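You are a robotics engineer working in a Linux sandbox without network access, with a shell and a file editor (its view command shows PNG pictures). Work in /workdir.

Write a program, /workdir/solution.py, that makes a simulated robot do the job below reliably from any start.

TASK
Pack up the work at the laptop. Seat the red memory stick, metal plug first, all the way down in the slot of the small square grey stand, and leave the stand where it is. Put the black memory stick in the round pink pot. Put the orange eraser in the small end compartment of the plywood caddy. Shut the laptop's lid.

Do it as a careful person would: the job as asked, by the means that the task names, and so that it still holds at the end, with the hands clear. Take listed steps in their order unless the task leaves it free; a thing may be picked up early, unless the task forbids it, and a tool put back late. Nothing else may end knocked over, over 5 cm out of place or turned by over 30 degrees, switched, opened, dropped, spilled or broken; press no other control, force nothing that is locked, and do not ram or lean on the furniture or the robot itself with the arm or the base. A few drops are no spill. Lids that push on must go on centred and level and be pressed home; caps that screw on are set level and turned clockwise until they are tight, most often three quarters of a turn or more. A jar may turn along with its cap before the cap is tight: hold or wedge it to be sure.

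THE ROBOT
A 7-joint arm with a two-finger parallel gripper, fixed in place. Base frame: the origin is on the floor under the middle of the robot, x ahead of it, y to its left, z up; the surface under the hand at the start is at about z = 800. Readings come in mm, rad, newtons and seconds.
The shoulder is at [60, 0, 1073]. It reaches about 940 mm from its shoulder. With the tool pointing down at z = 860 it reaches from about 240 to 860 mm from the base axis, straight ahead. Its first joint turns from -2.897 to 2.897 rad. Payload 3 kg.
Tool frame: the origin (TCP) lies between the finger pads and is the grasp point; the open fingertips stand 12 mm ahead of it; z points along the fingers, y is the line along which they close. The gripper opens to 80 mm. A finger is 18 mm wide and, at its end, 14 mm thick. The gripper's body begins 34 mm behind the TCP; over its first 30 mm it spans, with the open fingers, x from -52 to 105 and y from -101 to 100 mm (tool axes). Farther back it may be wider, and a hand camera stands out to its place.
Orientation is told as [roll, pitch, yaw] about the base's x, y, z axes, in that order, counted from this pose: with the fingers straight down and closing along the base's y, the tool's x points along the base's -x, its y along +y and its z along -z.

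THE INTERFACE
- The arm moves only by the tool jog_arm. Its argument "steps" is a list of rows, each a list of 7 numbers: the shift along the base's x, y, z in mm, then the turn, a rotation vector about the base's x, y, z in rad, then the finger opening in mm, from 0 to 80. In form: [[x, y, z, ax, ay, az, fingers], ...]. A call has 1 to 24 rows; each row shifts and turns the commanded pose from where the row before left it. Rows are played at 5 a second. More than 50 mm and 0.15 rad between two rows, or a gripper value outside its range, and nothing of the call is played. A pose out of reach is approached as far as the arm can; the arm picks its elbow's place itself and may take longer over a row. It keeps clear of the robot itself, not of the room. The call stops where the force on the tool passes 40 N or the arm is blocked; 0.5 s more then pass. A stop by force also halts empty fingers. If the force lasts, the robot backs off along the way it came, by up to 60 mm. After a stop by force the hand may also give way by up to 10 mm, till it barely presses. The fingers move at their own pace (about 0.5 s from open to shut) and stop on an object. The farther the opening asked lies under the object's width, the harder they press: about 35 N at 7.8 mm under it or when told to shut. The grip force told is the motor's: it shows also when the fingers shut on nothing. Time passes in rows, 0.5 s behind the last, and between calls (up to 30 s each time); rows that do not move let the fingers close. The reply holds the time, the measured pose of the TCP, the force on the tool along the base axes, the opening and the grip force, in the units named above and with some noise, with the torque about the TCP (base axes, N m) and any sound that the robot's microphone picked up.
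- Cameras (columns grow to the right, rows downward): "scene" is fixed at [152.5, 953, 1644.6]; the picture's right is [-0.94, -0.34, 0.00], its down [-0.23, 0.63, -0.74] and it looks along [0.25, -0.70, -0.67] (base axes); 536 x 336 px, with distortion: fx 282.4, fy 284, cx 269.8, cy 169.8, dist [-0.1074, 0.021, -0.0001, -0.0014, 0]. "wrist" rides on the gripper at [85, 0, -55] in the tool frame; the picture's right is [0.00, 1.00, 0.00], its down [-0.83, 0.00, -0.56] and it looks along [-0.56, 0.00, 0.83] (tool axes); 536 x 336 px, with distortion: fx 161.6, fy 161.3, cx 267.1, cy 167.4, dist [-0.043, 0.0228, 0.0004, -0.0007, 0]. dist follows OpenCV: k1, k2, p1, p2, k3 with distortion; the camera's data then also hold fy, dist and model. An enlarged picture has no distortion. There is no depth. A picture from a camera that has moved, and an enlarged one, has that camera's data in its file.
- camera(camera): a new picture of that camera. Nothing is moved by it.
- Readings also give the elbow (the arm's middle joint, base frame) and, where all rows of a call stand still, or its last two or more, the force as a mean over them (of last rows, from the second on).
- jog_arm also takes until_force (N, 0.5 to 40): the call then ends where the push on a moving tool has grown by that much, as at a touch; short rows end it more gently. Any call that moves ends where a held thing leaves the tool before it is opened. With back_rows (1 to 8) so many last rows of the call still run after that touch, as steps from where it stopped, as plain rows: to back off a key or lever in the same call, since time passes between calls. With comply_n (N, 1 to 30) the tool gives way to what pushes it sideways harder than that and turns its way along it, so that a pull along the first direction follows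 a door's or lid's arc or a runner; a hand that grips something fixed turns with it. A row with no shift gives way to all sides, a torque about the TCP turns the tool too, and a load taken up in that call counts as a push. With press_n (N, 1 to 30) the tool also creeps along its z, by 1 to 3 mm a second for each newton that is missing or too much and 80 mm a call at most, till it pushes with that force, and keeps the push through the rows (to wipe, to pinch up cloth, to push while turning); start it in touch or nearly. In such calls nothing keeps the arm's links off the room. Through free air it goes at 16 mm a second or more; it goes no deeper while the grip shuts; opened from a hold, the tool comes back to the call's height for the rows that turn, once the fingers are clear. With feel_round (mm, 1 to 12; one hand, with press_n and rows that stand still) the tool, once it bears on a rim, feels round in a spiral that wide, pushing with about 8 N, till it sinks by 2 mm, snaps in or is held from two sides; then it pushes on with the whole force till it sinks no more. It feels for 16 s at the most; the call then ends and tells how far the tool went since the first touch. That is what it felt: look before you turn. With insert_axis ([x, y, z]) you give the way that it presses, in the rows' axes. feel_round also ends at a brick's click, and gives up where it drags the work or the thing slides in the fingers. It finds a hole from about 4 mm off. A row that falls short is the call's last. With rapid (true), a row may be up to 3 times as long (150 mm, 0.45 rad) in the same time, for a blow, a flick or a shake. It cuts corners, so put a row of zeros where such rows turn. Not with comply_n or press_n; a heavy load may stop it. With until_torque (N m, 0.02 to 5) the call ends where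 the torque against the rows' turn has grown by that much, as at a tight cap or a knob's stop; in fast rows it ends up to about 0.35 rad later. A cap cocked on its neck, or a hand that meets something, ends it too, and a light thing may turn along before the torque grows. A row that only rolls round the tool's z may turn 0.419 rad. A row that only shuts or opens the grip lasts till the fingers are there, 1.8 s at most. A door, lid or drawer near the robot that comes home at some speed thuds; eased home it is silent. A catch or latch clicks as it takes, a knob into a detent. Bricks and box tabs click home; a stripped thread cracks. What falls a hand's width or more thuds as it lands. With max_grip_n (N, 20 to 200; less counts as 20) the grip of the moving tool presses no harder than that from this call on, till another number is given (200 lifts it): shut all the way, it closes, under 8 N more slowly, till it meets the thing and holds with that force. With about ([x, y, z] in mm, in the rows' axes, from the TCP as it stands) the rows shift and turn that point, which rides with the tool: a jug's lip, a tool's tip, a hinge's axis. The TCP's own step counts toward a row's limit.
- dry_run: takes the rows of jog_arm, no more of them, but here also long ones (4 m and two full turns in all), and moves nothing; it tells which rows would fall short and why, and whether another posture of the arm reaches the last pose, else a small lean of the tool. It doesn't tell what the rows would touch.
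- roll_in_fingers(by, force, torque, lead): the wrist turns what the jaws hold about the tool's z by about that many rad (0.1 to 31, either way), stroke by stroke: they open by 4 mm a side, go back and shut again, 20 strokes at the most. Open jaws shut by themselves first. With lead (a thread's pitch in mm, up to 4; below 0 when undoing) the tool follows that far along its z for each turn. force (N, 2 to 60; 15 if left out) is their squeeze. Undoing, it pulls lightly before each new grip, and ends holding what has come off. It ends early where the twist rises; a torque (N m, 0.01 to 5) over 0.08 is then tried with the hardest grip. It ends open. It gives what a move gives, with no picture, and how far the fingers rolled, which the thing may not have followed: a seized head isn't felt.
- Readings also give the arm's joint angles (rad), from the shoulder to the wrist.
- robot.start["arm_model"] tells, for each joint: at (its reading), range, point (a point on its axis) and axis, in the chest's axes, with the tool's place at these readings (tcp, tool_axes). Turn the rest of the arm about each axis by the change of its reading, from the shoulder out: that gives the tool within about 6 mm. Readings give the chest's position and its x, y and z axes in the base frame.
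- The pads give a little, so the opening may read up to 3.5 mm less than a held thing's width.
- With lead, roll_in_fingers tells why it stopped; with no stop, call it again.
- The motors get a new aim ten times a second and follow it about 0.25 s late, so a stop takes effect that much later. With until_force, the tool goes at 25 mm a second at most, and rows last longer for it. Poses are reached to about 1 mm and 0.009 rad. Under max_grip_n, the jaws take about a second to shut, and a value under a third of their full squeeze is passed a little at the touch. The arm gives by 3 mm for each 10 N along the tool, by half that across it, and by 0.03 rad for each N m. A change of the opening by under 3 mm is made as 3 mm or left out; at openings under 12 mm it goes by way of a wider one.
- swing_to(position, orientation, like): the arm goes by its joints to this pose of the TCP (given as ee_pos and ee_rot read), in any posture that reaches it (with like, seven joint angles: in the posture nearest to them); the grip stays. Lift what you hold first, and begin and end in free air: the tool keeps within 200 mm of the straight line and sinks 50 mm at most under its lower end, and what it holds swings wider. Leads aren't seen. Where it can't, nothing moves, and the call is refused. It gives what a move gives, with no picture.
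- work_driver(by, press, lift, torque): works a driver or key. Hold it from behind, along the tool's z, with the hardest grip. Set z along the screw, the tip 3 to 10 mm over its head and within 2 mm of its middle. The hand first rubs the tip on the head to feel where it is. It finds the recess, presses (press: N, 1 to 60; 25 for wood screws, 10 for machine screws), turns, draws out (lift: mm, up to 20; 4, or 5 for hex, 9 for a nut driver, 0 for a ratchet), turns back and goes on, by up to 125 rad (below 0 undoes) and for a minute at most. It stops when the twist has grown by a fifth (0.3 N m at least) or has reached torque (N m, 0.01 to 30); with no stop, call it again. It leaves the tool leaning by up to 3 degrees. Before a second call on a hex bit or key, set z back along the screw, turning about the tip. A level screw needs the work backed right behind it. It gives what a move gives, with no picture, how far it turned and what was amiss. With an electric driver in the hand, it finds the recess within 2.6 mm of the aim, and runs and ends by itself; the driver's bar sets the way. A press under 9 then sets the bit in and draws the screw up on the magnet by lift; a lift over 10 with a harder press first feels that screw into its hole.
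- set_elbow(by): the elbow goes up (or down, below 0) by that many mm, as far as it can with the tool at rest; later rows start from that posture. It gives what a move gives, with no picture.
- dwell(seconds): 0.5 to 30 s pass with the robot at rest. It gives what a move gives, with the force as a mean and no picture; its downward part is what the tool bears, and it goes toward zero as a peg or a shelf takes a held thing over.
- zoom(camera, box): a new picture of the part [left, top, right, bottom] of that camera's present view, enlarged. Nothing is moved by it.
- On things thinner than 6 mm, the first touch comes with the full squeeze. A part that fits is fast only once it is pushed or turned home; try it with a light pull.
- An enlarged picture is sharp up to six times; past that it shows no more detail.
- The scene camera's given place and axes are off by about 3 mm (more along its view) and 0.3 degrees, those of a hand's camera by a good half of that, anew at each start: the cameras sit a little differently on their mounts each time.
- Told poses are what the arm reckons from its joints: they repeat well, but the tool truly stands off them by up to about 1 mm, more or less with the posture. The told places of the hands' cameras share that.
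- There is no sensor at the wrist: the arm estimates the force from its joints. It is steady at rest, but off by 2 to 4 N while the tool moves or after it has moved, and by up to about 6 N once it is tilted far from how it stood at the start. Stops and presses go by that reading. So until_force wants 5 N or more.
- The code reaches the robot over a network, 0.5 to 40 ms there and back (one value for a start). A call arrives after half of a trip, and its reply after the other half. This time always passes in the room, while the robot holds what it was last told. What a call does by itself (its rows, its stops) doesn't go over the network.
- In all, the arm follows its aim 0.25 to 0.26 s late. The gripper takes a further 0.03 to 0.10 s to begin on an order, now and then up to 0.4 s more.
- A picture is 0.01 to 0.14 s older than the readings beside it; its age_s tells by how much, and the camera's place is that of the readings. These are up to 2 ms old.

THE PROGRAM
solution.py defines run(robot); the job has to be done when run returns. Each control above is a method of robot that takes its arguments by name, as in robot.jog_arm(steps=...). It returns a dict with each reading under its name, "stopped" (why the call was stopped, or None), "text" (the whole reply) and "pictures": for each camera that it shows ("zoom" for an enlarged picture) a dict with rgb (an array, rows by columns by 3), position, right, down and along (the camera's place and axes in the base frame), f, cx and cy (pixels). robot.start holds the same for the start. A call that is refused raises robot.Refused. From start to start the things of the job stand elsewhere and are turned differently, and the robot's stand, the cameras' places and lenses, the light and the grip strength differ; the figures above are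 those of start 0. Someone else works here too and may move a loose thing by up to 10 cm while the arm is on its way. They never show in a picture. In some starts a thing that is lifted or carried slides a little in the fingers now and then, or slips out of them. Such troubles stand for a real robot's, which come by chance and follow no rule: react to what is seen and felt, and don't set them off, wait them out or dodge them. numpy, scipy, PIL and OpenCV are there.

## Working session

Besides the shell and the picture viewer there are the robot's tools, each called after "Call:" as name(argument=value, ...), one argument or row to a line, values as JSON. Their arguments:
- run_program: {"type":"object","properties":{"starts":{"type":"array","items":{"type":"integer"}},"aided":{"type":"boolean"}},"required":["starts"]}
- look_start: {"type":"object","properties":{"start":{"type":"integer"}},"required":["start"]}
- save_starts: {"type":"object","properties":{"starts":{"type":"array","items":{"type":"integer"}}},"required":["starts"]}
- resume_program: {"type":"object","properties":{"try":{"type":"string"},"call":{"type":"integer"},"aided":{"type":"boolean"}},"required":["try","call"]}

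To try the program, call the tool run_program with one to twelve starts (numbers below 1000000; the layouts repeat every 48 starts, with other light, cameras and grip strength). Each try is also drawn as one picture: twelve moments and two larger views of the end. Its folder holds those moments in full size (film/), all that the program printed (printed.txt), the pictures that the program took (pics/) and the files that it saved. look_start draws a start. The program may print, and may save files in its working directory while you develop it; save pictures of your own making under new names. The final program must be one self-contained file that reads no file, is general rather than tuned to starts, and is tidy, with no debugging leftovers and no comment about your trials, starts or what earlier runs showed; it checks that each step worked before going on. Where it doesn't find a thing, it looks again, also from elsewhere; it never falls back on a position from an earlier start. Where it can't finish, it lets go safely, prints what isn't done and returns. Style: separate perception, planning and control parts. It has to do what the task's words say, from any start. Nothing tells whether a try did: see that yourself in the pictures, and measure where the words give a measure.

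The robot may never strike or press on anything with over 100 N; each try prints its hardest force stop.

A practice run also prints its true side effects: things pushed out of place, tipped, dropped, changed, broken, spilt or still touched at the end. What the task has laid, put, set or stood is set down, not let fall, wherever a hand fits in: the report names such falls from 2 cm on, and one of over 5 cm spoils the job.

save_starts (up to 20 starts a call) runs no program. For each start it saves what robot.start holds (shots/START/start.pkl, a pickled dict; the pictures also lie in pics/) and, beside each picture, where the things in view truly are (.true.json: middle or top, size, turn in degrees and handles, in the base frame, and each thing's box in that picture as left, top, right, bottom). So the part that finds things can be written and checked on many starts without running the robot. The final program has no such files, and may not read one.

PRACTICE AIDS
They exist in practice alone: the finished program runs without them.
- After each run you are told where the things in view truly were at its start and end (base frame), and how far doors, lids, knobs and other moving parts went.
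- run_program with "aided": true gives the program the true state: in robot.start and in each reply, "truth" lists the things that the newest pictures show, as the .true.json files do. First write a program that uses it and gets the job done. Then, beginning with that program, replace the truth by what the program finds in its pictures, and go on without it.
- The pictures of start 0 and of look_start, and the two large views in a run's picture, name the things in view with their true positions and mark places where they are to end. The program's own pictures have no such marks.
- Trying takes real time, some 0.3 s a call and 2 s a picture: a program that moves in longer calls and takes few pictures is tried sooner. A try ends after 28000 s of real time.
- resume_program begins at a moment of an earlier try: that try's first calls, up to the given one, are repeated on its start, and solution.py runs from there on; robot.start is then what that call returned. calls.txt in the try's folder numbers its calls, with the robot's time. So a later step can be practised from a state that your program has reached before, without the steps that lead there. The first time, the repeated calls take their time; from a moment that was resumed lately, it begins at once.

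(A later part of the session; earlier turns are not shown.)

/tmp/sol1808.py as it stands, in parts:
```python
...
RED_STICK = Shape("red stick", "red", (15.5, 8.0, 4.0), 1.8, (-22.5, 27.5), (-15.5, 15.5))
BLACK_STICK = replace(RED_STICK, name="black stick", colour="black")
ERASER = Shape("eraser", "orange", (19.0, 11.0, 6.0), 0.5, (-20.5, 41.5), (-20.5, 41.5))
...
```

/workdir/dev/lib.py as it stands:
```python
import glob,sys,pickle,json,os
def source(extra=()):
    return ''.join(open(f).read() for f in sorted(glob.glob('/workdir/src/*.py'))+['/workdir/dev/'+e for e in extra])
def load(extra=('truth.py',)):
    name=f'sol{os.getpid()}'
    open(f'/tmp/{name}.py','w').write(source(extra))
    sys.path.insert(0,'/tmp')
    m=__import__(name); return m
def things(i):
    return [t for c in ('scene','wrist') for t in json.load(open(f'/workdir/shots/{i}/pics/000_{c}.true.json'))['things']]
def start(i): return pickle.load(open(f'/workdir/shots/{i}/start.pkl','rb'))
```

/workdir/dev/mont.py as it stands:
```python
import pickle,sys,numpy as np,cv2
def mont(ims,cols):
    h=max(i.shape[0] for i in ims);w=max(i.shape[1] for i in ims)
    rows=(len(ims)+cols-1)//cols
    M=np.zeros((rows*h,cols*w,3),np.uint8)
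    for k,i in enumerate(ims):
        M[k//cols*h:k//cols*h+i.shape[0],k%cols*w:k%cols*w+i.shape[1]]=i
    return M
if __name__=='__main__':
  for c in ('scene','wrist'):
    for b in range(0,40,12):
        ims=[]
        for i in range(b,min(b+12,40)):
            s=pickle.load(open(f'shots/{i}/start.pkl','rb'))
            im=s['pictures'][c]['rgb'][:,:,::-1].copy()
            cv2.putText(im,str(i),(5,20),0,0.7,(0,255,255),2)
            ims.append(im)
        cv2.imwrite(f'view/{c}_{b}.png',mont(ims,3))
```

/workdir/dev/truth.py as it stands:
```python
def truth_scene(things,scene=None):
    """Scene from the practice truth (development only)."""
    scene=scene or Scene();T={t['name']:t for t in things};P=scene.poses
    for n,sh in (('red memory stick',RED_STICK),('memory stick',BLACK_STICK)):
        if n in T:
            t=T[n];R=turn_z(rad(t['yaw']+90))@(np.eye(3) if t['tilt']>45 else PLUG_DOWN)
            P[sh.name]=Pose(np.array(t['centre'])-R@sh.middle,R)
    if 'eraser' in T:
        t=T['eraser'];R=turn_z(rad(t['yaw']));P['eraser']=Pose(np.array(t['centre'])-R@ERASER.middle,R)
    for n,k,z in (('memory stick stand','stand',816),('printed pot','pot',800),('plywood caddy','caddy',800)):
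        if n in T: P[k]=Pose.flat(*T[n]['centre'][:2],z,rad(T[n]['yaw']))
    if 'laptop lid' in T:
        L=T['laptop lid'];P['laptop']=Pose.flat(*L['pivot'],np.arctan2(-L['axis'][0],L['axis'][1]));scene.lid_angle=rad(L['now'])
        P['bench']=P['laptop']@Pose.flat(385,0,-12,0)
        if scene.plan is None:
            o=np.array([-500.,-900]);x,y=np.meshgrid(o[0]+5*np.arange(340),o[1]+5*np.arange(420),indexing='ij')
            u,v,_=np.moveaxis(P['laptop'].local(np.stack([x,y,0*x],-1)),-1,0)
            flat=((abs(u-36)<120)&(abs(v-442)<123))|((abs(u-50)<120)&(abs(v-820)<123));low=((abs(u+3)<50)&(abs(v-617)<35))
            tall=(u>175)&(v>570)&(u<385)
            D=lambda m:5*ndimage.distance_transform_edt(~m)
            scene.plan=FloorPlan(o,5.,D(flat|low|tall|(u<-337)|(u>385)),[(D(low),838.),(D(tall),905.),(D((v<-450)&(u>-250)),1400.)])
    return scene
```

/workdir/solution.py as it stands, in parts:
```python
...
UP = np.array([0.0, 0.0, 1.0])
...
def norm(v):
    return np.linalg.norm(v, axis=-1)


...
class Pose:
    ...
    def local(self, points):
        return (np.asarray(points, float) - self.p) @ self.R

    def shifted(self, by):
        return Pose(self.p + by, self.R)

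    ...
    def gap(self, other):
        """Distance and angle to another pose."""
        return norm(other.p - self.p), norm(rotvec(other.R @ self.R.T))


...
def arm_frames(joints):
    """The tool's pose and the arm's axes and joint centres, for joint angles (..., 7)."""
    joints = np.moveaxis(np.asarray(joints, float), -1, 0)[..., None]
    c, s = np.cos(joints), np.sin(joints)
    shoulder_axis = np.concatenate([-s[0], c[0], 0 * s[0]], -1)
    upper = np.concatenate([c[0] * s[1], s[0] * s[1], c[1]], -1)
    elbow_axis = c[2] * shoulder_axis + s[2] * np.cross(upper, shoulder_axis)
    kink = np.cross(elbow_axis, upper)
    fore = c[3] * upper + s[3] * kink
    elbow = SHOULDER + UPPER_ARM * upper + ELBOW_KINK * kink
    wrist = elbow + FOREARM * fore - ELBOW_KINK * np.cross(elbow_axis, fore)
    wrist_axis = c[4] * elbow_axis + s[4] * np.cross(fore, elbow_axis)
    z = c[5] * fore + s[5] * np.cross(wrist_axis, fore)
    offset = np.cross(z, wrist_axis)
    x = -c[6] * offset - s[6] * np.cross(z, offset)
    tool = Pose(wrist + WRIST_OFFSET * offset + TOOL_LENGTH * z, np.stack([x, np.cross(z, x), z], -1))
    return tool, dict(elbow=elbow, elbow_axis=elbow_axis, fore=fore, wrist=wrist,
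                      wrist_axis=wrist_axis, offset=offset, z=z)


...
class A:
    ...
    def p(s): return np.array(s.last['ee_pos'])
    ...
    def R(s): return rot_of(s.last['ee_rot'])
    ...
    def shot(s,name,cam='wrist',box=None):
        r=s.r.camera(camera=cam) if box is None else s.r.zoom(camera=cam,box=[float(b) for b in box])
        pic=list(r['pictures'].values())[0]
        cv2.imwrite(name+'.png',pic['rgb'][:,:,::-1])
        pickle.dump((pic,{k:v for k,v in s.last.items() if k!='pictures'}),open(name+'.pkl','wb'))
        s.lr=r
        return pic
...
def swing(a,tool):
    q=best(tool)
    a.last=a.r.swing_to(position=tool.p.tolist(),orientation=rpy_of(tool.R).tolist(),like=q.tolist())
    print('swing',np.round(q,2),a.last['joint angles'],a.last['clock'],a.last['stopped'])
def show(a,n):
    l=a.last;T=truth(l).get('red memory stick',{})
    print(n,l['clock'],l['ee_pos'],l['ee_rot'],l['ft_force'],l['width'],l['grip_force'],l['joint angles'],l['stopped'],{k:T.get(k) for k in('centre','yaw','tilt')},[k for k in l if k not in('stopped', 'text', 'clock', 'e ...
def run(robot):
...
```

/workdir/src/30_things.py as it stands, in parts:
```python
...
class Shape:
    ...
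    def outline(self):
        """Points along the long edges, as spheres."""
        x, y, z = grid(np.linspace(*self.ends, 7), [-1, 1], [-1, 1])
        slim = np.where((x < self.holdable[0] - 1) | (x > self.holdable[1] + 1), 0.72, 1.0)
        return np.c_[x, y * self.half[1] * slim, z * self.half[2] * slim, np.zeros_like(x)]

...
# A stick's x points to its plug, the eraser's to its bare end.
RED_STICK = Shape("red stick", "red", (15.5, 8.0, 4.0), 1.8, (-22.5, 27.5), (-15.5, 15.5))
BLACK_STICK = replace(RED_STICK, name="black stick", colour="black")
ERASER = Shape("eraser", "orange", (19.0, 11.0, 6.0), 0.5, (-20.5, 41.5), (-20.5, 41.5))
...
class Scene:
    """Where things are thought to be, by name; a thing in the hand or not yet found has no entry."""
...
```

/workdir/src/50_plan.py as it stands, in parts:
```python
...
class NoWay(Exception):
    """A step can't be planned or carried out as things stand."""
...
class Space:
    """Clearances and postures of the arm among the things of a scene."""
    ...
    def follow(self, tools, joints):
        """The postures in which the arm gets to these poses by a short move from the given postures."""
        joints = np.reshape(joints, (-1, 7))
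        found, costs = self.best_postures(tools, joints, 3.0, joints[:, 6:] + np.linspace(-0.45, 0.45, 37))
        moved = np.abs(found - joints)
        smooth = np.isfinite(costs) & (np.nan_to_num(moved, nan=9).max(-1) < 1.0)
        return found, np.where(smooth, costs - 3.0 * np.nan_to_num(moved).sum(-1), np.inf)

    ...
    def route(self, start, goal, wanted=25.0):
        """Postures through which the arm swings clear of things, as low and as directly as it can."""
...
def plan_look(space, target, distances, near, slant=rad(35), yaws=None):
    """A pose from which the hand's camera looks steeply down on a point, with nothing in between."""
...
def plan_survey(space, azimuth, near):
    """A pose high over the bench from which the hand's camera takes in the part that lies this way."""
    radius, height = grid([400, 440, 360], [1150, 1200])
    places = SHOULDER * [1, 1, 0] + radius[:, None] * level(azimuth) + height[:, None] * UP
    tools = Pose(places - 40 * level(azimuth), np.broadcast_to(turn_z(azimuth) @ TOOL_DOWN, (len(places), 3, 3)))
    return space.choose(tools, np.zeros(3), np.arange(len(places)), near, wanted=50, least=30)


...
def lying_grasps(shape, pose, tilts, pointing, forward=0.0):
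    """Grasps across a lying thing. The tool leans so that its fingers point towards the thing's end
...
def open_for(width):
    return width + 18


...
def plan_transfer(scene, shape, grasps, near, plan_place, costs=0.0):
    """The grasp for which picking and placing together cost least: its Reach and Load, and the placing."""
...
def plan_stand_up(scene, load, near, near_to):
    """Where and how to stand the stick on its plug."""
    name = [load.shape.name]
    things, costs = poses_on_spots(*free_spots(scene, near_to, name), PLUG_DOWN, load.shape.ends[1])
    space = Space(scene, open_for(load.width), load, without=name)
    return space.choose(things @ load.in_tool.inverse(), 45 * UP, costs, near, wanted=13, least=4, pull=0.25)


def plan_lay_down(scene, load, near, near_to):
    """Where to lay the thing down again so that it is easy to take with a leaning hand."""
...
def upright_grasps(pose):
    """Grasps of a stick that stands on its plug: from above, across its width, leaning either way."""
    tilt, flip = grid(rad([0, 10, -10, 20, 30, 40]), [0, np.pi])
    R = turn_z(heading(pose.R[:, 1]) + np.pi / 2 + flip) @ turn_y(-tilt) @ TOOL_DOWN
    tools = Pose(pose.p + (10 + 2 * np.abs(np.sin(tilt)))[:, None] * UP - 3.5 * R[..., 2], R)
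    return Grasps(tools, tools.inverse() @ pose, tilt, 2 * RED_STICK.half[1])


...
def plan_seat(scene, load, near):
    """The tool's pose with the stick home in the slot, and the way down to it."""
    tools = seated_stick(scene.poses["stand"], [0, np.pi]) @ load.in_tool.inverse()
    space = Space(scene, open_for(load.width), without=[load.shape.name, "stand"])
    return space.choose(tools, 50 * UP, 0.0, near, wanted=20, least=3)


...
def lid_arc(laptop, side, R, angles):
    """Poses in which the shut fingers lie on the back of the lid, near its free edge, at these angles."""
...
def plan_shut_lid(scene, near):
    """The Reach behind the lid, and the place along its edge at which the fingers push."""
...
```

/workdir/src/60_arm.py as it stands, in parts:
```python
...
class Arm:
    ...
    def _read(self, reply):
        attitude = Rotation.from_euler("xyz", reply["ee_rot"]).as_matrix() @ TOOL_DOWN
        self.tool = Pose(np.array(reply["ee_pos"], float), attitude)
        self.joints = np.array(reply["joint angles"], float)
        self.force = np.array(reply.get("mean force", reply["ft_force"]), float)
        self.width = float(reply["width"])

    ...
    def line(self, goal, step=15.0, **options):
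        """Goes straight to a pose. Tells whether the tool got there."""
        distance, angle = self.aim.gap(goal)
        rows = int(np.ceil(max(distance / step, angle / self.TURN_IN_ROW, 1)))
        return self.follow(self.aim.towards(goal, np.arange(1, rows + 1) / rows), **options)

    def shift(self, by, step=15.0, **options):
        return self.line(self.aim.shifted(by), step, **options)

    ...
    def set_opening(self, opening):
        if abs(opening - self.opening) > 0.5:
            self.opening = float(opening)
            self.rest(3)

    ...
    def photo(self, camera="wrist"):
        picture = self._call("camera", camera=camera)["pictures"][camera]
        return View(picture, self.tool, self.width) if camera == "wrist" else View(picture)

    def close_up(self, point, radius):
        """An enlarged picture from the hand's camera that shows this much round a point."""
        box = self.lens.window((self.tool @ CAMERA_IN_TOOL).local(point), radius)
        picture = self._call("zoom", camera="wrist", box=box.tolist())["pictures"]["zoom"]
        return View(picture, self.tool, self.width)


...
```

```bash
cd /workdir && mkdir -p dev/a1 && cat > dev/a1/job.py <<'E'

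import pickle,time
class Job:
    def __init__(self, robot):
        self.arm, self.scene, self.load = Arm(robot), Scene(), None
        self.robot=robot;self.T={};self.n=0;self.clock=0;self.note(robot.start)
        call=self.arm._call
        def wrapped(control,**kw):
            r=call(control,**kw);self.note(r)
            if r.get('stopped') and 'as much as was asked' not in r['stopped']: print('  STOP',control,r['stopped'][:150],r.get('ft_force'))
            extra=[k for k in r if k not in KNOWN]
            if extra: print('  extra',{k:r[k] for k in extra})
            if r.get('pictures'): self.pic=list(r['pictures'].values())[0]
            return r
        self.arm._call=wrapped
    def note(self,r):
        self.clock=r.get('clock',self.clock)
        t=r.get('truth')
        if t:
            for x in (t['things'] if isinstance(t,dict) else t):
                o=self.T.get(x['name'])
                if o and norm(np.array(o['centre'])-x['centre'])>8 and not (self.load and (self.load.shape.name,x['name']) in (('red stick','red memory stick'),('black stick','memory stick'),('eraser','eraser'))) and 'lid' not in x['name']:
                    print(f"  MOVED {x['name']} {o['centre']}->{x['centre']} t={self.clock} tcp={self.arm.tool.p}")
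                self.T[x['name']]=x
    def truth(self):
        truth_scene(list(self.T.values()),self.scene)
        if self.load: self.scene.poses.pop(self.load.shape.name,None)
    def save(self,tag,view):
        self.n+=1
        pickle.dump(dict(tag=tag,pic=self.pic,tool=(self.arm.tool.p,self.arm.tool.R),width=self.arm.width,truth=dict(self.T),
             load=self.load and (self.load.shape.name,self.load.in_tool.p,self.load.in_tool.R,self.load.width)),open(f'v{self.n:03d}_{tag}.pkl','wb'))
        self.truth()
    def say(self,*a): print(f'[{self.clock:.0f}]',*a,flush=True)
    def space(self,without=()): return Space(self.scene,self.arm.opening,self.load,without)
    def go(self,reach):
        way=self.space().route(self.arm.joints,reach.joints)
        for q in way: self.arm.swing(q)
        self.arm.line(reach.entry) if self.arm.aim.gap(reach.entry)[0]>.5 else None
    def survey(self):
        self.truth()
        for a in rad(np.array([-35,0,35])):
            self.go(plan_survey(self.space(),self.scene.poses['bench'].yaw+a,self.arm.joints))
            self.save('survey',self.arm.photo())
    def inspect(self,name,tag='look'):
        for k in range(3):
            pose=self.scene.poses[name]
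            target,dist,radius=dict(caddy=(pose.place([40,0,66]),[260,320],190),laptop=(pose.place([-70,0,60]),[380,440],260)).get(name,(pose.p,[200,240],65))
            self.go(plan_look(self.space([name]) if name not in('laptop','caddy') else self.space(),target,dist,self.arm.joints))
            self.save(tag+'_'+name.split()[0],self.arm.close_up(target,radius))
            if norm(self.scene.poses[name].p-pose.p)<15: return self.scene.poses[name]
    def confirm(self,name,radius=45,point=None):
        pose=self.scene.poses[name]
        self.save('near_'+name.split()[0],self.arm.close_up(pose.p if point is None else point,radius))
        if norm(self.scene.poses[name].p-pose.p)>4: raise NoWay('it has been moved')
    def held(self):
        l=self.load
        self.save('held_'+l.shape.name.split()[0],self.arm.close_up((self.arm.tool@l.in_tool).place(l.shape.middle),38))
        t=self.T[{'red stick':'red memory stick','black stick':'memory stick'}.get(l.shape.name,'eraser')]
        off=self.arm.tool.local(t['centre'])-l.in_tool.place(l.shape.middle)
        self.say('held off',off.round(1),'tilt',t['tilt'],'w',self.arm.width)
        if self.arm.width<l.width-4: self.load=None;self.truth();raise NoWay('it slipped')
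        if norm(off)>2: l.in_tool.p=l.in_tool.p+off
    def pick(self,pick,load):
        self.arm.set_opening(open_for(load.width));self.go(pick);self.confirm(load.shape.name)
        if not self.arm.line(pick.tool,step=6,until_force=8):
            short=norm(self.arm.tool.p-pick.tool.p);self.say('touch',short.round(1))
            if short>3.5: self.arm.line(pick.entry);raise NoWay('the hand met something')
            self.arm.shift(1.2*UP)
        self.say('grasp err',(self.arm.tool.p-pick.tool.p).round(1),self.arm.joints.round(2))
        self.arm.set_opening(0);self.load=load;self.scene.poses.pop(load.shape.name)
        self.arm.line(pick.entry);self.held()
    def release(self,reach,opening):
        self.arm.set_opening(opening);self.load=None
        self.arm.line(reach.entry,step=8,until_force=10) or self.say('retreat touched')
    def set_down(self,reach):
        self.go(reach);self.held()
        self.arm.line(reach.tool.shifted(6*UP),step=8,until_force=8)
        self.arm.shift(-14*UP,step=1,until_force=5)
        self.say('set down at',(self.arm.tool.p-reach.tool.p).round(1))
        name=self.load.shape.name;pose=self.arm.tool@self.load.in_tool
        self.release(reach,open_for(self.load.width));self.scene.poses[name]=pose
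    def red(self):
        sh=RED_STICK;sc=self.scene
        for k in range(6):
            pose=self.inspect(sh.name);q=self.arm.joints
            if pose.R[2,0]<-.9: break
            try:
                pick,load,place=plan_transfer(sc,sh,lying_grasps(sh,pose,rad([24,29,44,47]),[1]),q,lambda l,n:plan_stand_up(sc,l,n,pose.p))
            except NoWay:
                self.say('relocate')
                pick,load,place=plan_transfer(sc,sh,lying_grasps(sh,pose,rad([0]),[1],14),q,lambda l,n:plan_lay_down(sc,l,n,pose.p))
            self.pick(pick,load);self.set_down(place)
        self.inspect('stand')
        g=upright_grasps(pose)
        pick,load,place=plan_transfer(sc,sh,g,self.arm.joints,lambda l,n:plan_seat(sc,l,n),3*np.abs(g.tilt))
        self.pick(pick,load);self.go(place);self.held();self.confirm('stand')
        arm=self.arm
        for d in [(0,0),(0,.7),(0,-.7),(.7,0),(-.7,0),(.7,.7),(-.7,.7),(.7,-.7),(-.7,-.7),(0,1.4),(0,-1.4),(1.4,0),(-1.4,0)]:
            goal=place.tool.shifted(sc.poses['stand'].R@np.r_[d,0]+15*UP)
            arm.line(goal,step=8)
            for k in range(3):
                e=(goal.p-arm.tool.p)*[1,1,0]
                if norm(e)<.25: break
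                arm.shift(e)
            if d==(0,0): self.save('hover',arm.close_up(sc.poses['stand'].p,36))
            arm.shift(-8*UP,step=1,until_force=5)
            z=arm.tool.p[2]-place.tool.p[2];self.say('try',d,'err',e.round(1),'z',z.round(1),arm.force)
            self.save('touch',arm.close_up(sc.poses['stand'].p,36))
            if z<10: break
            arm.shift(3*UP)
        for f in (10,20):
            arm.shift(-16*UP,step=1,until_force=f);self.say('push',f,(arm.tool.p-place.tool.p).round(1),arm.force,self.T['red memory stick']['centre'])
        self.save('home',arm.close_up(sc.poses['stand'].p,36))
        self.release(place,open_for(16));self.save('seated',arm.close_up(sc.poses['stand'].p+15*UP,45))
        self.say('seated',self.T['red memory stick'],self.T['memory stick stand']['centre'])
    def put(self,sh,where,grasps,plan,extra):
        sc=self.scene
        self.inspect(where);pose=self.inspect(sh.name);t=time.time()
        pick,load,place=plan_transfer(sc,sh,grasps(pose),self.arm.joints,lambda l,n:plan(sc,l,n))
        th=place.tool@load.in_tool
        self.say('plan',sh.name,f'{time.time()-t:.0f}s gap',round(place.clearance,1),'mid',th.place(sh.middle).round(0),'low',th.place(sh.outline()[:,:3])[:,2].min().round(0),'tilt',np.degrees(np.arccos(-place.tool.R[2,2])).round(0))
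        before=load.in_tool.p.copy()
        self.pick(pick,load);self.go(place);self.held()
        if norm(load.in_tool.p-before)>2:
            place=plan(sc,load,self.arm.joints);self.go(place)
        self.confirm(where,*((60,sc.poses[where].p+45*UP) if where=='pot' else (110,sc.poses[where].place([115,0,66]))))
        if not self.arm.line(place.tool,step=6,until_force=8): self.say('touch',(self.arm.tool.p-place.tool.p).round(1),self.arm.force)
        self.say('place err',(self.arm.tool.p-place.tool.p).round(1),self.arm.joints.round(2))
        self.release(place,load.width+extra)
        self.inspect(where,'after')
    def lid(self):
        sc,arm=self.scene,self.arm
        self.inspect('laptop');reach,side=plan_shut_lid(sc,arm.joints)
        arm.set_opening(0);self.go(reach);arm.line(reach.tool,until_force=10)
        for a,b in ((107,80),(80,50),(50,20),(20,5)):
            ok=arm.follow(lid_arc(sc.poses['laptop'],side,reach.tool.R,rad(np.linspace(a,b,9)[1:])))
            self.say('lid',b,ok,arm.force,self.T['laptop lid']['now'])
        arm.shift(-30*UP,step=1.5,until_force=14);self.say('pressed',arm.tool.p,arm.force)
        arm.shift(60*UP);self.inspect('laptop','after');self.say(self.T['laptop lid']['now'])
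KNOWN=('stopped','text','clock','ee_pos','ee_rot','ft_force','wrist_torque','width','grip_force','joint angles','elbow',"joints allow a turn about the tool's z of",'chest position','chest axes','truth','pictures','mean force')
def run(robot):
    j=Job(robot);j.survey()
    for name,step in (('red',j.red),('black',lambda:j.put(BLACK_STICK,'pot',lambda p:lying_grasps(BLACK_STICK,p,rad([0,12,24,29,44]),[1,-1]),plan_into_pot,8)),
        ('eraser',lambda:j.put(ERASER,'caddy',lambda p:lying_grasps(ERASER,p,rad([25,42]),[1]),plan_into_caddy,7)),('lid',j.lid)):
        for k in range(3):
            try: step();break
            except NoWay as e:
                j.say('NOWAY',name,e)
                if j.load:
                    try: j.set_down(plan_lay_down(j.scene,j.load,j.arm.joints,j.arm.tool.p))
                    except NoWay as e: j.say('no lay',e);return
E
cat > dev/mk.py <<'E'
import sys; sys.path.insert(0,'/workdir/dev')
from lib import *
open('/workdir/solution.py','w').write(source(sys.argv[1:]))
E
python3 dev/mk.py truth.py a1/job.py && cat > dev/t5.py <<'E'
from lib import *; S=load(); import numpy as np,time
rad=np.radians
for i in map(int,sys.argv[1:]):
    sc=S.truth_scene(things(i));q=np.array(start(i)['joint angles']);out=f'{i:2d} ';t=time.time()
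    sp=S.Space(sc,80)
    for a in rad([-35,0,35]):
        r=S.plan_survey(sp,sc.poses['bench'].yaw+a,q);w=sp.route(q,r.joints);q=r.joints;out+=f's{r.index}/{len(w)} '
    for name in ('red stick','stand','pot','black stick','caddy','eraser','laptop'):
        pose=sc.poses[name]
        target,dist,radius=dict(caddy=(pose.place([40,0,66]),[260,320],190),laptop=(pose.place([-70,0,60]),[380,440],260)).get(name,(pose.p,[200,240],65))
        try:
            r=S.plan_look(S.Space(sc,34,without=[name] if name not in('laptop','caddy') else []),target,dist,q);w=sp.route(q,r.joints);q=r.joints
            c=(r.tool@S.CAMERA_IN_TOOL).p-target
            out+=f'| {name[:3]} c{r.cost:.1f} n{len(w)} s{np.degrees(np.arccos(c[2]/S.norm(c)*.99999)):.0f} '
        except S.NoWay as e: out+=f'| {name} NO {e}'
    print(out,f'{time.time()-t:.0f}s',flush=True)
E
cd dev; export OMP_NUM_THREADS=1 OPENBLAS_NUM_THREADS=1; python3 t5.py 0 1 2 7 11 15 30 38
```

```text
 0 s0/1 s0/1 s0/1 | red c0.8 n1 s0 | sta c0.5 n1 s0 | pot c1.6 n1 s0 | bla c0.7 n1 s0 | cad c5.5 n2 s23 | era c0.7 n2 s0 | lap c1.0 n1 s0  2s
 1 s0/1 s0/1 s0/1 | red c0.9 n1 s0 | sta c1.3 n1 s0 | pot c0.8 n1 s0 | bla c0.4 n1 s0 | cad c5.6 n1 s23 | era c0.6 n1 s0 | lap c0.9 n1 s0  2s
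 2 s0/1 s0/1 s0/1 | red c1.1 n1 s0 | sta c0.7 n1 s0 | pot c0.8 n1 s0 | bla c0.8 n1 s0 | cad c6.0 n1 s23 | era c0.5 n1 s0 | lap c1.0 n2 s0  2s
 7 s0/1 s0/1 s0/1 | red c0.8 n1 s0 | sta c0.5 n1 s0 | pot c1.7 n1 s0 | bla c1.0 n1 s0 | cad c5.8 n1 s23 | era c0.9 n1 s0 | lap c1.1 n2 s0  2s
11 s0/1 s0/1 s0/1 | red c0.9 n1 s0 | sta c0.5 n1 s0 | pot c1.5 n1 s0 | bla c1.0 n1 s0 | cad c5.5 n1 s23 | era c0.9 n1 s0 | lap c0.9 n1 s0  2s
15 s0/1 s0/1 s0/1 | red c1.2 n1 s0 | sta c0.6 n1 s0 | pot c0.9 n1 s0 | bla c0.7 n1 s0 | cad c4.9 n1 s23 | era c1.1 n1 s0 | lap c0.9 n1 s0  2s
30 s0/1 s0/1 s0/1 | red c1.0 n1 s0 | sta c0.5 n1 s0 | pot c0.7 n1 s0 | bla c0.5 n1 s0 | cad c6.2 n1 s23 | era c0.9 n1 s0 | lap c1.3 n2 s0  2s
38 s0/1 s0/1 s0/1 | red c0.9 n1 s0 | sta c0.7 n1 s0 | pot c0.7 n1 s0 | bla c0.5 n1 s0 | cad c4.8 n1 s23 | era c0.7 n1 s0 | lap c1.1 n1 s0  2s
```

Call:
run_program(
  starts=[0,1,2],
  aided=true,
)

```text
start 0: the program ran to its end; ended at 156 s after 153 calls; force stops 0; side effects: none; picture: runs/010_start0/film.png
truly, at the start (base frame, mm): red memory stick middle [346.0, 310.0, 804.0], turned -90.0 degrees; memory stick stand middle [351.0, 156.0, 808.0], turned 12.0 degrees; memory stick middle [326.0, 430.0, 804.0], turned -90.0 degrees; printed pot middle [307.0, 589.0, 822.0], turned -47.0 degrees; eraser middle [664.0, 174.0, 806.0], turned 13.0 degrees; plywood caddy middle [838.0, 163.0, 833.0], turned -88.0 degrees; laptop lid middle [581.0, -87.0, 919.0], turned to 100.0 degrees (shut 0.0, open 125.0); laptop middle [454.0, -87.0, 805.0], turned -90.0 degrees
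truly, at the end (base frame, mm): memory stick middle [315.0, 465.0, 804.0], turned -103.0 degrees; printed pot middle [307.0, 589.0, 822.0], turned -47.0 degrees; eraser middle [664.0, 174.0, 806.0], turned 13.0 degrees; plywood caddy middle [838.0, 163.0, 833.0], turned -88.0 degrees; laptop lid middle [581.0, -87.0, 919.0], turned to 100.0 degrees (shut 0.0, open 125.0); sponge middle [560.0, 530.0, 816.0]; clean print sheet middle [598.0, 355.0, 801.0], turned -90.0 degrees; used print sheet middle [618.0, 725.0, 801.0], turned -90.0 degrees
truly, parts that move: laptop lid turns from 0 (shut) to 125 (open) degrees: 100 at the start, 100 to 100 on the way, 100 at the end; pliers handle turns from 0 (shut) to 28 (open) degrees: 0 at the start, 0 to 0 on the way, 0 at the end
n f, cx and cy of its own': ''}
  extra {'stopped in row 3': "the force on the tool changed by as much as was asked; the commanded pose now lies on the row's line, as far along as the tool got"}
[119] try (0, -1.4) err [-0.  0.  0.] z 14.8 [1.5 0.7 0.1]
  extra {'3.64 times; it has an f, cx and cy of its own': ''}
  extra {'stopped in row 6': "the force on the tool changed by as much as was asked; the commanded pose now lies on the row's line, as far along as the tool got"}
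[124] try (1.4, 0) err [ 0.9 -0.2  0. ] z 12.5 [ 1.2 -0.2  2.8]
  extra {'3.62 times; it has an f, cx and cy of its own': ''}
  extra {'stopped in row 2': "the force on the tool changed by as much as was asked; the commanded pose now lies on the row's line, as far along as the tool got"}
[128] try (-1.4, 0) err [0.6 0.3 0. ] z 14.7 [ 0.1  0.  -1.1]
  extra {'3.67 times; it has an f, cx and cy of its own': ''}
  extra {'stopped in row 6': "the force on the tool changed by as much as was asked; the commanded pose now lies on the row's line, as far along as the tool got"}
[131] push 10 [-0.8 -0.3 14.7] [0.8 1.4 0.3] [350.0, 156.0, 841.0]
  extra {'stopped in row 7': "the force on the tool changed by as much as was asked; the commanded pose now lies on the row's line, as far along as the tool got"}
[133] push 20 [-0.4  0.  14.6] [ 1.6  0.1 -0.2] [350.0, 156.0, 841.0]
  extra {'3.66 times; it has an f, cx and cy of its own': ''}
  MOVED red memory stick [356.0, 157.0, 839.0]->[428.0, 201.0, 804.0] t=136.0 tcp=[351.4 156.7 894.7]
  extra {'3.31 times; it has an f, cx and cy of its own': ''}
[136] seated {'name': 'red memory stick', 'centre': [428.0, 201.0, 804.0], 'size': [16.0, 8.0, 50.0], 'yaw': -73.0, 'tilt': 90, 'foot_top_z': [800.0, 808.0]} [353.0, 156.0, 808.0]
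  extra {'2.94 times; it has an f, cx and cy of its own': ''}
  extra {'2.46 times; it has an f, cx and cy of its own': ''}
[141] plan black stick 5s gap 14.0 mid [306. 589. 841.] low 815.0 tilt 80.0
  extra {'3.32 times; it has an f, cx and cy of its own': ''}
[149] grasp err [-0.1  0.1  0.6] [ 0.84  0.35  0.19  2.4  -0.17  0.4   1.16]
  extra {'2.98 times; it has an f, cx and cy of its own': ''}
[151] held off [-0.1 -1.   0.3] tilt 90 w 14.8
  STOP swing_to the held thing left the tool; the commanded pose is now the measured one [1.2, -0.4, -1.1]
[153] NOWAY black the arm was stopped on its way
  extra {'2.98 times; it has an f, cx and cy of its own': ''}
[156] held off [ -1.1 -18.   44.7] tilt 90 w 0.0
[156] no lay it slipped

start 1: the program ran to its end; ended at 199 s after 82 calls; force stops 0; side effects: none; picture: runs/010_start1/film.png
truly, at the start (base frame, mm): red memory stick middle [238.0, 252.0, 804.0], turned -45.0 degrees; memory stick stand middle [518.0, 274.0, 808.0], turned 126.0 degrees; memory stick middle [138.0, 323.0, 804.0], turned -45.0 degrees; printed pot middle [249.0, 342.0, 822.0], turned -142.0 degrees; eraser middle [539.0, 376.0, 806.0], turned -152.0 degrees; plywood caddy middle [617.0, 618.0, 833.0], turned -45.0 degrees; laptop lid middle [684.0, 138.0, 919.0], turned to 100.0 degrees (shut 0.0, open 125.0); full white filament spool middle [353.0, 806.0, 1273.0], turned -45.0 degrees; sponge middle [233.0, 559.0, 816.0]
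truly, at the end (base frame, mm): red memory stick middle [238.0, 252.0, 804.0], turned -45.0 degrees; memory stick stand middle [518.0, 274.0, 808.0], turned 126.0 degrees; memory stick middle [239.0, 346.0, 828.0], turned -119.0 degrees; printed pot middle [247.0, 342.0, 822.0], turned -141.0 degrees; eraser middle [539.0, 376.0, 806.0], turned -152.0 degrees; plywood caddy middle [617.0, 618.0, 833.0], turned -45.0 degrees; laptop lid middle [594.0, 48.0, 813.0], turned to -0.0 degrees (shut 0.0, open 125.0); laptop middle [594.0, 48.0, 805.0], turned -45.0 degrees
truly, parts that move: laptop lid turns from 0 (shut) to 125 (open) degrees: 100 at the start, -0 to 100 on the way, -0 at the end; pliers handle turns from 0 (shut) to 28 (open) degrees: 0 at the start, 0 to 0 on the way, 0 at the end
0, 811.0] t=114.3 tcp=[ 537.8  482.  1015.8]
  MOVED short coiled lead [555.0, 680.0, 811.0]->[562.0, 679.0, 826.0] t=114.3 tcp=[ 537.8  482.  1015.8]
  MOVED short coiled lead [562.0, 679.0, 826.0]->[555.0, 680.0, 811.0] t=114.3 tcp=[ 537.8  482.  1015.8]
  extra {'0.97 times; it has an f, cx and cy of its own': ''}
  MOVED short coiled lead [555.0, 680.0, 811.0]->[562.0, 679.0, 826.0] t=116.0 tcp=[469.6 347.9 950.9]
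  MOVED short coiled lead [562.0, 679.0, 826.0]->[555.0, 680.0, 811.0] t=116.0 tcp=[469.6 347.9 950.9]
  MOVED short coiled lead [555.0, 680.0, 811.0]->[562.0, 679.0, 826.0] t=116.0 tcp=[469.6 347.9 950.9]
  MOVED short coiled lead [562.0, 679.0, 826.0]->[555.0, 680.0, 811.0] t=116.0 tcp=[469.6 347.9 950.9]
  extra {'2.48 times; it has an f, cx and cy of its own': ''}
[116] plan eraser 26s gap 5.6 mid [683. 522. 839.] low 806.0 tilt 33.0
[116] NOWAY eraser there is no clear way for the arm
  MOVED short coiled lead [555.0, 680.0, 811.0]->[562.0, 679.0, 826.0] t=143.1 tcp=[ 538.1  482.  1016.7]
  MOVED short coiled lead [562.0, 679.0, 826.0]->[555.0, 680.0, 811.0] t=143.1 tcp=[ 538.1  482.  1016.7]
  MOVED short coiled lead [555.0, 680.0, 811.0]->[562.0, 679.0, 826.0] t=143.1 tcp=[ 538.1  482.  1016.7]
  MOVED short coiled lead [562.0, 679.0, 826.0]->[555.0, 680.0, 811.0] t=143.1 tcp=[ 538.1  482.  1016.7]
  extra {'0.97 times; it has an f, cx and cy of its own': ''}
  MOVED short coiled lead [555.0, 680.0, 811.0]->[562.0, 679.0, 826.0] t=144.7 tcp=[469.6 348.6 951.3]
  MOVED short coiled lead [562.0, 679.0, 826.0]->[555.0, 680.0, 811.0] t=144.7 tcp=[469.6 348.6 951.3]
  MOVED short coiled lead [555.0, 680.0, 811.0]->[562.0, 679.0, 826.0] t=144.7 tcp=[469.6 348.6 951.3]
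  MOVED short coiled lead [562.0, 679.0, 826.0]->[555.0, 680.0, 811.0] t=144.7 tcp=[469.6 348.6 951.3]
  extra {'2.47 times; it has an f, cx and cy of its own': ''}
[145] plan eraser 25s gap 5.6 mid [683. 522. 839.] low 806.0 tilt 33.0
[145] NOWAY eraser there is no clear way for the arm
  extra {'1.18 times; it has an f, cx and cy of its own': ''}
[184] lid 80 True [ 4.2  5.4 -1.3] 81.6
[186] lid 50 True [2.3 2.8 4.2] 51.2
[188] lid 20 True [1.6 3.  4.7] 20.8
[190] lid 5 True [0.6 1.4 4.7] 5.8
  extra {'stopped in row 18': "the force on the tool changed by as much as was asked; the commanded pose now lies on the row's line, as far along as the tool got"}
[195] pressed [530.4 -16.  829.2] [ 1.5 -1.5  1. ]
  extra {'0.97 times; it has an f, cx and cy of its own': ''}
[199] -0.0

start 2: the program ran to its end; ended at 101 s after 67 calls; force stops 0; side effects: none; picture: runs/010_start2/film.png
truly, at the start (base frame, mm): red memory stick middle [308.0, 181.0, 804.0], turned -45.0 degrees; memory stick stand middle [462.0, 178.0, 808.0], turned 170.0 degrees; memory stick middle [209.0, 252.0, 804.0], turned -45.0 degrees; printed pot middle [25.0, 419.0, 822.0], turned 68.0 degrees; eraser middle [596.0, 449.0, 806.0], turned -55.0 degrees; plywood caddy middle [759.0, 470.0, 833.0], turned 134.0 degrees; laptop lid middle [755.0, 67.0, 919.0], turned to 100.0 degrees (shut 0.0, open 125.0)
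truly, at the end (base frame, mm): red memory stick middle [308.0, 181.0, 804.0], turned -45.0 degrees; memory stick stand middle [462.0, 178.0, 808.0], turned 170.0 degrees; memory stick middle [224.0, 238.0, 804.0], turned 152.0 degrees; printed pot middle [25.0, 419.0, 822.0], turned 68.0 degrees; eraser middle [596.0, 449.0, 806.0], turned -55.0 degrees; plywood caddy middle [759.0, 470.0, 833.0], turned 134.0 degrees; laptop lid middle [664.0, -23.0, 813.0], turned to -0.0 degrees (shut 0.0, open 125.0)
truly, parts that move: laptop lid turns from 0 (shut) to 125 (open) degrees: 100 at the start, -0 to 100 on the way, -0 at the end; spray cleaner trigger turns from 0 (shut) to 20 (open) degrees: -0 at the start, -0 to -0 on the way, -0 at the end; pliers handle turns from 0 (shut) to 28 (open) degrees: 0 at the start, 0 to 0 on the way, 0 at the end
d lead [814.0, 408.0, 826.0]->[821.0, 407.0, 811.0] t=69.3 tcp=[541.2 408.7 933.2]
  MOVED short coiled lead [821.0, 407.0, 811.0]->[814.0, 408.0, 826.0] t=69.3 tcp=[541.2 408.7 933.2]
  MOVED short coiled lead [814.0, 408.0, 826.0]->[821.0, 407.0, 811.0] t=69.3 tcp=[541.2 408.7 933.2]
  extra {'2.96 times; it has an f, cx and cy of its own': ''}
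[69] NOWAY eraser the hand has no room
  MOVED short coiled lead [821.0, 407.0, 811.0]->[814.0, 408.0, 826.0] t=71.1 tcp=[ 613.2  402.6 1015.5]
  MOVED short coiled lead [814.0, 408.0, 826.0]->[821.0, 407.0, 811.0] t=71.1 tcp=[ 613.2  402.6 1015.5]
  MOVED short coiled lead [821.0, 407.0, 811.0]->[814.0, 408.0, 826.0] t=71.1 tcp=[ 613.2  402.6 1015.5]
  MOVED short coiled lead [814.0, 408.0, 826.0]->[821.0, 407.0, 811.0] t=71.1 tcp=[ 613.2  402.6 1015.5]
  extra {'0.97 times; it has an f, cx and cy of its own': ''}
  MOVED short coiled lead [821.0, 407.0, 811.0]->[814.0, 408.0, 826.0] t=73.0 tcp=[540.3 409.  931.3]
  MOVED short coiled lead [814.0, 408.0, 826.0]->[821.0, 407.0, 811.0] t=73.0 tcp=[540.3 409.  931.3]
  MOVED short coiled lead [821.0, 407.0, 811.0]->[814.0, 408.0, 826.0] t=73.0 tcp=[540.3 409.  931.3]
  MOVED short coiled lead [814.0, 408.0, 826.0]->[821.0, 407.0, 811.0] t=73.0 tcp=[540.3 409.  931.3]
  extra {'2.94 times; it has an f, cx and cy of its own': ''}
[73] NOWAY eraser the hand has no room
  extra {'1.49 times; it has an f, cx and cy of its own': ''}
  MOVED short coiled lead [821.0, 407.0, 811.0]->[814.0, 408.0, 826.0] t=79.9 tcp=[ 753.    64.6 1107.7]
  MOVED short coiled lead [814.0, 408.0, 826.0]->[821.0, 407.0, 811.0] t=81.6 tcp=[ 789.4  101.5 1059.5]
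  MOVED short coiled lead [821.0, 407.0, 811.0]->[814.0, 408.0, 826.0] t=84.2 tcp=[ 789.9  101.4 1009.3]
  MOVED short coiled lead [814.0, 408.0, 826.0]->[821.0, 407.0, 811.0] t=84.2 tcp=[ 789.9  101.4 1009.3]
  MOVED short coiled lead [821.0, 407.0, 811.0]->[814.0, 408.0, 826.0] t=86.3 tcp=[ 726.1   40.9 1021.8]
  MOVED short coiled lead [814.0, 408.0, 826.0]->[821.0, 407.0, 811.0] t=86.3 tcp=[ 726.1   40.9 1021.8]
[86] lid 80 True [4.2 7.6 1.9] 82.7
[88] lid 50 True [5.1 4.8 6.6] 52.0
[90] lid 20 True [3.2 3.6 7.7] 21.4
[93] lid 5 True [1.5 0.4 7.7] 6.1
  extra {'stopped in row 19': "the force on the tool changed by as much as was asked; the commanded pose now lies on the row's line, as far along as the tool got"}
[97] pressed [602.  -86.9 829.1] [-1.4 -0.3  1.6]
  extra {'0.97 times; it has an f, cx and cy of its own': ''}
[101] -0.0
```

```bash
cd /workdir && for s in 0 1 2; do echo "== $s"; grep -v -e extra -e coiled runs/010_start$s/printed.txt | cut -c1-170 | head -42; done
```

```text
== 0
[20] grasp err [ 0.8  0.4 -0.3] [ 1.82  0.54 -0.55  2.44  2.03 -0.24 -0.7 ]
[23] held off [ 0.7 -0.9  0. ] tilt 90 w 15.0
[23] NOWAY red the robot refused to move (it found no way there; nothing moved)
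[29] held off [ 1.7  0.4 -0.8] tilt 90 w 15.0
[33] set down at [0.4 0.3 0. ]
[46] grasp err [-0.5 -0.4  0.1] [ 0.81  0.27 -0.06  2.46  0.72  0.77 -2.62]
[48] held off [0.  0.6 0.1] tilt 90 w 15.1
[56] held off [-0.9 -0.4 -0.3] tilt 0 w 15.1
[60] set down at [0.5 0.3 1.3]
[71] grasp err [-0.1  0.   0.2] [ 0.84  0.11  0.04  2.66 -0.02  0.37  0.9 ]
[73] held off [ 0.7 -0.7 -0.3] tilt 1 w 15.3
[75] held off [ 0.4 -0.   0.9] tilt 1 w 15.1
[78] try (0, 0) err [ 0.2  0.  -0. ] z 13.4 [0.9 0.9 0.1]
[83] try (0, 0.7) err [ 0.3 -0.4  0. ] z 13.2 [0.1 0.9 1.7]
[89] try (0, -0.7) err [ 0.5  0.5 -0. ] z 10.5 [ 1.1 -0.1  0.8]
[94] try (0.7, 0) err [-0.5 -1.   0. ] z 12.8 [ 0.   1.  -2.2]
[99] try (-0.7, 0) err [-0.3  0.4 -0. ] z 13.2 [ 0.2 -0.3  0.8]
[102] try (0.7, 0.7) err [ 0.1 -0.2 -0. ] z 13.3 [-1.8 -0.7  8.6]
[104] try (-0.7, 0.7) err [-0.2  0.  -0. ] z 13.2 [-0.1 -0.2 -0.4]
[108] try (0.7, -0.7) err [ 0.1 -0.1  0. ] z 13.2 [0.7 0.4 1.2]
[112] try (-0.7, -0.7) err [-0.4  0.1  0. ] z 14.6 [ 1.   1.3 -0.9]
[116] try (0, 1.4) err [-0.1  0.2 -0. ] z 14.8 [-1.  -0.3  4.8]
[119] try (0, -1.4) err [-0.  0.  0.] z 14.8 [1.5 0.7 0.1]
[124] try (1.4, 0) err [ 0.9 -0.2  0. ] z 12.5 [ 1.2 -0.2  2.8]
[128] try (-1.4, 0) err [0.6 0.3 0. ] z 14.7 [ 0.1  0.  -1.1]
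[131] push 10 [-0.8 -0.3 14.7] [0.8 1.4 0.3] [350.0, 156.0, 841.0]
[133] push 20 [-0.4  0.  14.6] [ 1.6  0.1 -0.2] [350.0, 156.0, 841.0]
  MOVED red memory stick [356.0, 157.0, 839.0]->[428.0, 201.0, 804.0] t=136.0 tcp=[351.4 156.7 894.7]
[136] seated {'name': 'red memory stick', 'centre': [428.0, 201.0, 804.0], 'size': [16.0, 8.0, 50.0], 'yaw': -73.0, 'tilt': 90, 'foot_top_z': [800.0, 808.0]} [353.0, 156.
[141] plan black stick 5s gap 14.0 mid [306. 589. 841.] low 815.0 tilt 80.0
[149] grasp err [-0.1  0.1  0.6] [ 0.84  0.35  0.19  2.4  -0.17  0.4   1.16]
[151] held off [-0.1 -1.   0.3] tilt 90 w 14.8
  STOP swing_to the held thing left the tool; the commanded pose is now the measured one [1.2, -0.4, -1.1]
[153] NOWAY black the arm was stopped on its way
[156] held off [ -1.1 -18.   44.7] tilt 90 w 0.0
[156] no lay it slipped
== 1
[15] NOWAY red the robot refused to move (it found no way there; nothing moved)
[24] NOWAY red the robot refused to move (it found no way there; nothing moved)
[34] NOWAY red the robot refused to move (it found no way there; nothing moved)
[39] plan black stick 7s gap 14.0 mid [248. 342. 841.] low 815.0 tilt 80.0
[56] grasp err [-0.3 -0.3  0.5] [ 0.    0.09  1.22  2.95 -0.47  0.18  0.9 ]
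[59] held off [-0.9  0.   0.2] tilt 90 w 14.9
[66] held off [-0.9 -0.5  0.1] tilt 10 w 14.9
[69] place err [-0.  -0.1  0.1] [0.28 0.57 0.35 2.23 0.75 1.53 0.4 ]
[84] plan eraser 27s gap 5.6 mid [683. 522. 839.] low 806.0 tilt 33.0
[112] NOWAY eraser there is no clear way for the arm
[116] plan eraser 26s gap 5.6 mid [683. 522. 839.] low 806.0 tilt 33.0
[116] NOWAY eraser there is no clear way for the arm
[145] plan eraser 25s gap 5.6 mid [683. 522. 839.] low 806.0 tilt 33.0
[145] NOWAY eraser there is no clear way for the arm
[184] lid 80 True [ 4.2  5.4 -1.3] 81.6
[186] lid 50 True [2.3 2.8 4.2] 51.2
[188] lid 20 True [1.6 3.  4.7] 20.8
[190] lid 5 True [0.6 1.4 4.7] 5.8
[195] pressed [530.4 -16.  829.2] [ 1.5 -1.5  1. ]
[199] -0.0
== 2
[7] relocate
[19] NOWAY red the robot refused to move (it found no way there; nothing moved)
[22] relocate
[28] NOWAY red the robot refused to move (it found no way there; nothing moved)
[29] relocate
[29] NOWAY red the robot refused to move (it found no way there; nothing moved)
[40] plan black stick 4s gap 14.0 mid [ 24. 419. 841.] low 815.0 tilt 80.0
[53] grasp err [-0.1 -0.2  0.4] [ 0.3   0.36  0.94  2.64  2.33 -0.4  -1.94]
  STOP jog_arm stopped in row 3: the held thing left the tool; the commanded pose is now the measured one [-1.5, -0.4, 1.0]
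[56] held off [ -0.6 -20.8  45. ] tilt 90 w 0.0
[56] NOWAY black it slipped
[59] NOWAY black the robot refused to move (it found no way there; nothing moved)
[59] NOWAY black the robot refused to move (it found no way there; nothing moved)
[66] NOWAY eraser the hand has no room
[69] NOWAY eraser the hand has no room
[73] NOWAY eraser the hand has no room
[86] lid 80 True [4.2 7.6 1.9] 82.7
[88] lid 50 True [5.1 4.8 6.6] 52.0
[90] lid 20 True [3.2 3.6 7.7] 21.4
[93] lid 5 True [1.5 0.4 7.7] 6.1
[97] pressed [602.  -86.9 829.1] [-1.4 -0.3  1.6]
[101] -0.0
```

```bash
cd /workdir && head -30 runs/010_start2/calls.txt | cut -c1-330; ls runs/010_start0/*.pkl | xargs -n1 basename | tr '\n' ' '; cat > dev/pv.py <<'E'
import sys,cv2,pickle,os
sys.path.insert(0,'/workdir/dev')
from mont import mont
cols=int(sys.argv[1]); sc=float(sys.argv[2]);ims=[]
for f in sys.argv[3:]:
    i=pickle.load(open(f,'rb'))['pic']['rgb'][:,:,::-1].copy()
    i=cv2.resize(i,(int(536*sc),int(332*sc)),interpolation=cv2.INTER_CUBIC if sc>1 else cv2.INTER_AREA)
    cv2.putText(i,f.split('start')[-1][:-4],(3,12),0,.42,(255,0,255),1);ims.append(i)
cv2.imwrite('/workdir/view/a.png',mont(ims,cols))
E
python3 dev/pv.py 4 .75 $(ls runs/010_start0/v0*.pkl | sed -n '1,24p')
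```

```text
1 1.6 s swing_to
2 1.6 s camera
3 3.3 s swing_to
4 3.3 s camera
5 5.1 s swing_to
6 5.1 s camera
7 7.2 s swing_to
8 7.2 s zoom
9 12.8 s jog_arm
10 15.0 s swing_to
11 17.0 s swing_to
12 19.1 s swing_to
13 21.5 s swing_to
14 21.5 s zoom
15 27.6 s swing_to
16 29.1 s swing_to
17 29.1 s zoom
18 34.9 s swing_to
19 37.2 s swing_to
20 37.2 s zoom
21 40.5 s swing_to
22 40.5 s zoom
23 46.1 s swing_to
24 47.7 s swing_to
25 49.3 s swing_to
26 51.0 s swing_to
27 51.0 s zoom
28 53.2 s jog_arm
29 54.5 s jog_arm
30 55.7 s jog_arm
v001_survey.pkl v002_survey.pkl v003_survey.pkl v004_look_red.pkl v005_near_red.pkl v006_held_red.pkl v007_held_red.pkl v008_look_red.pkl v009_near_red.pkl v010_held_red.pkl v011_held_red.pkl v012_look_red.pkl v013_look_stand.pkl v014_near_red.pkl v015_held_red.pkl v016_held_red.pkl v017_near_stand.pkl v018_hover.pkl v019_touch.pkl v020_touch.pkl v021_touch.pkl v022_touch.pkl v023_touch.pkl v024_touch.pkl v025_touch.pkl v026_touch.pkl v027_touch.pkl v028_touch.pkl v029_touch.pkl v030_touch.pkl v031_touch.pkl v032_home.pkl v033_seated.pkl v034_look_pot.pkl v035_look_black.pkl v036_near_black.pkl v037_held_black.pkl v038_held_black.pkl 
```

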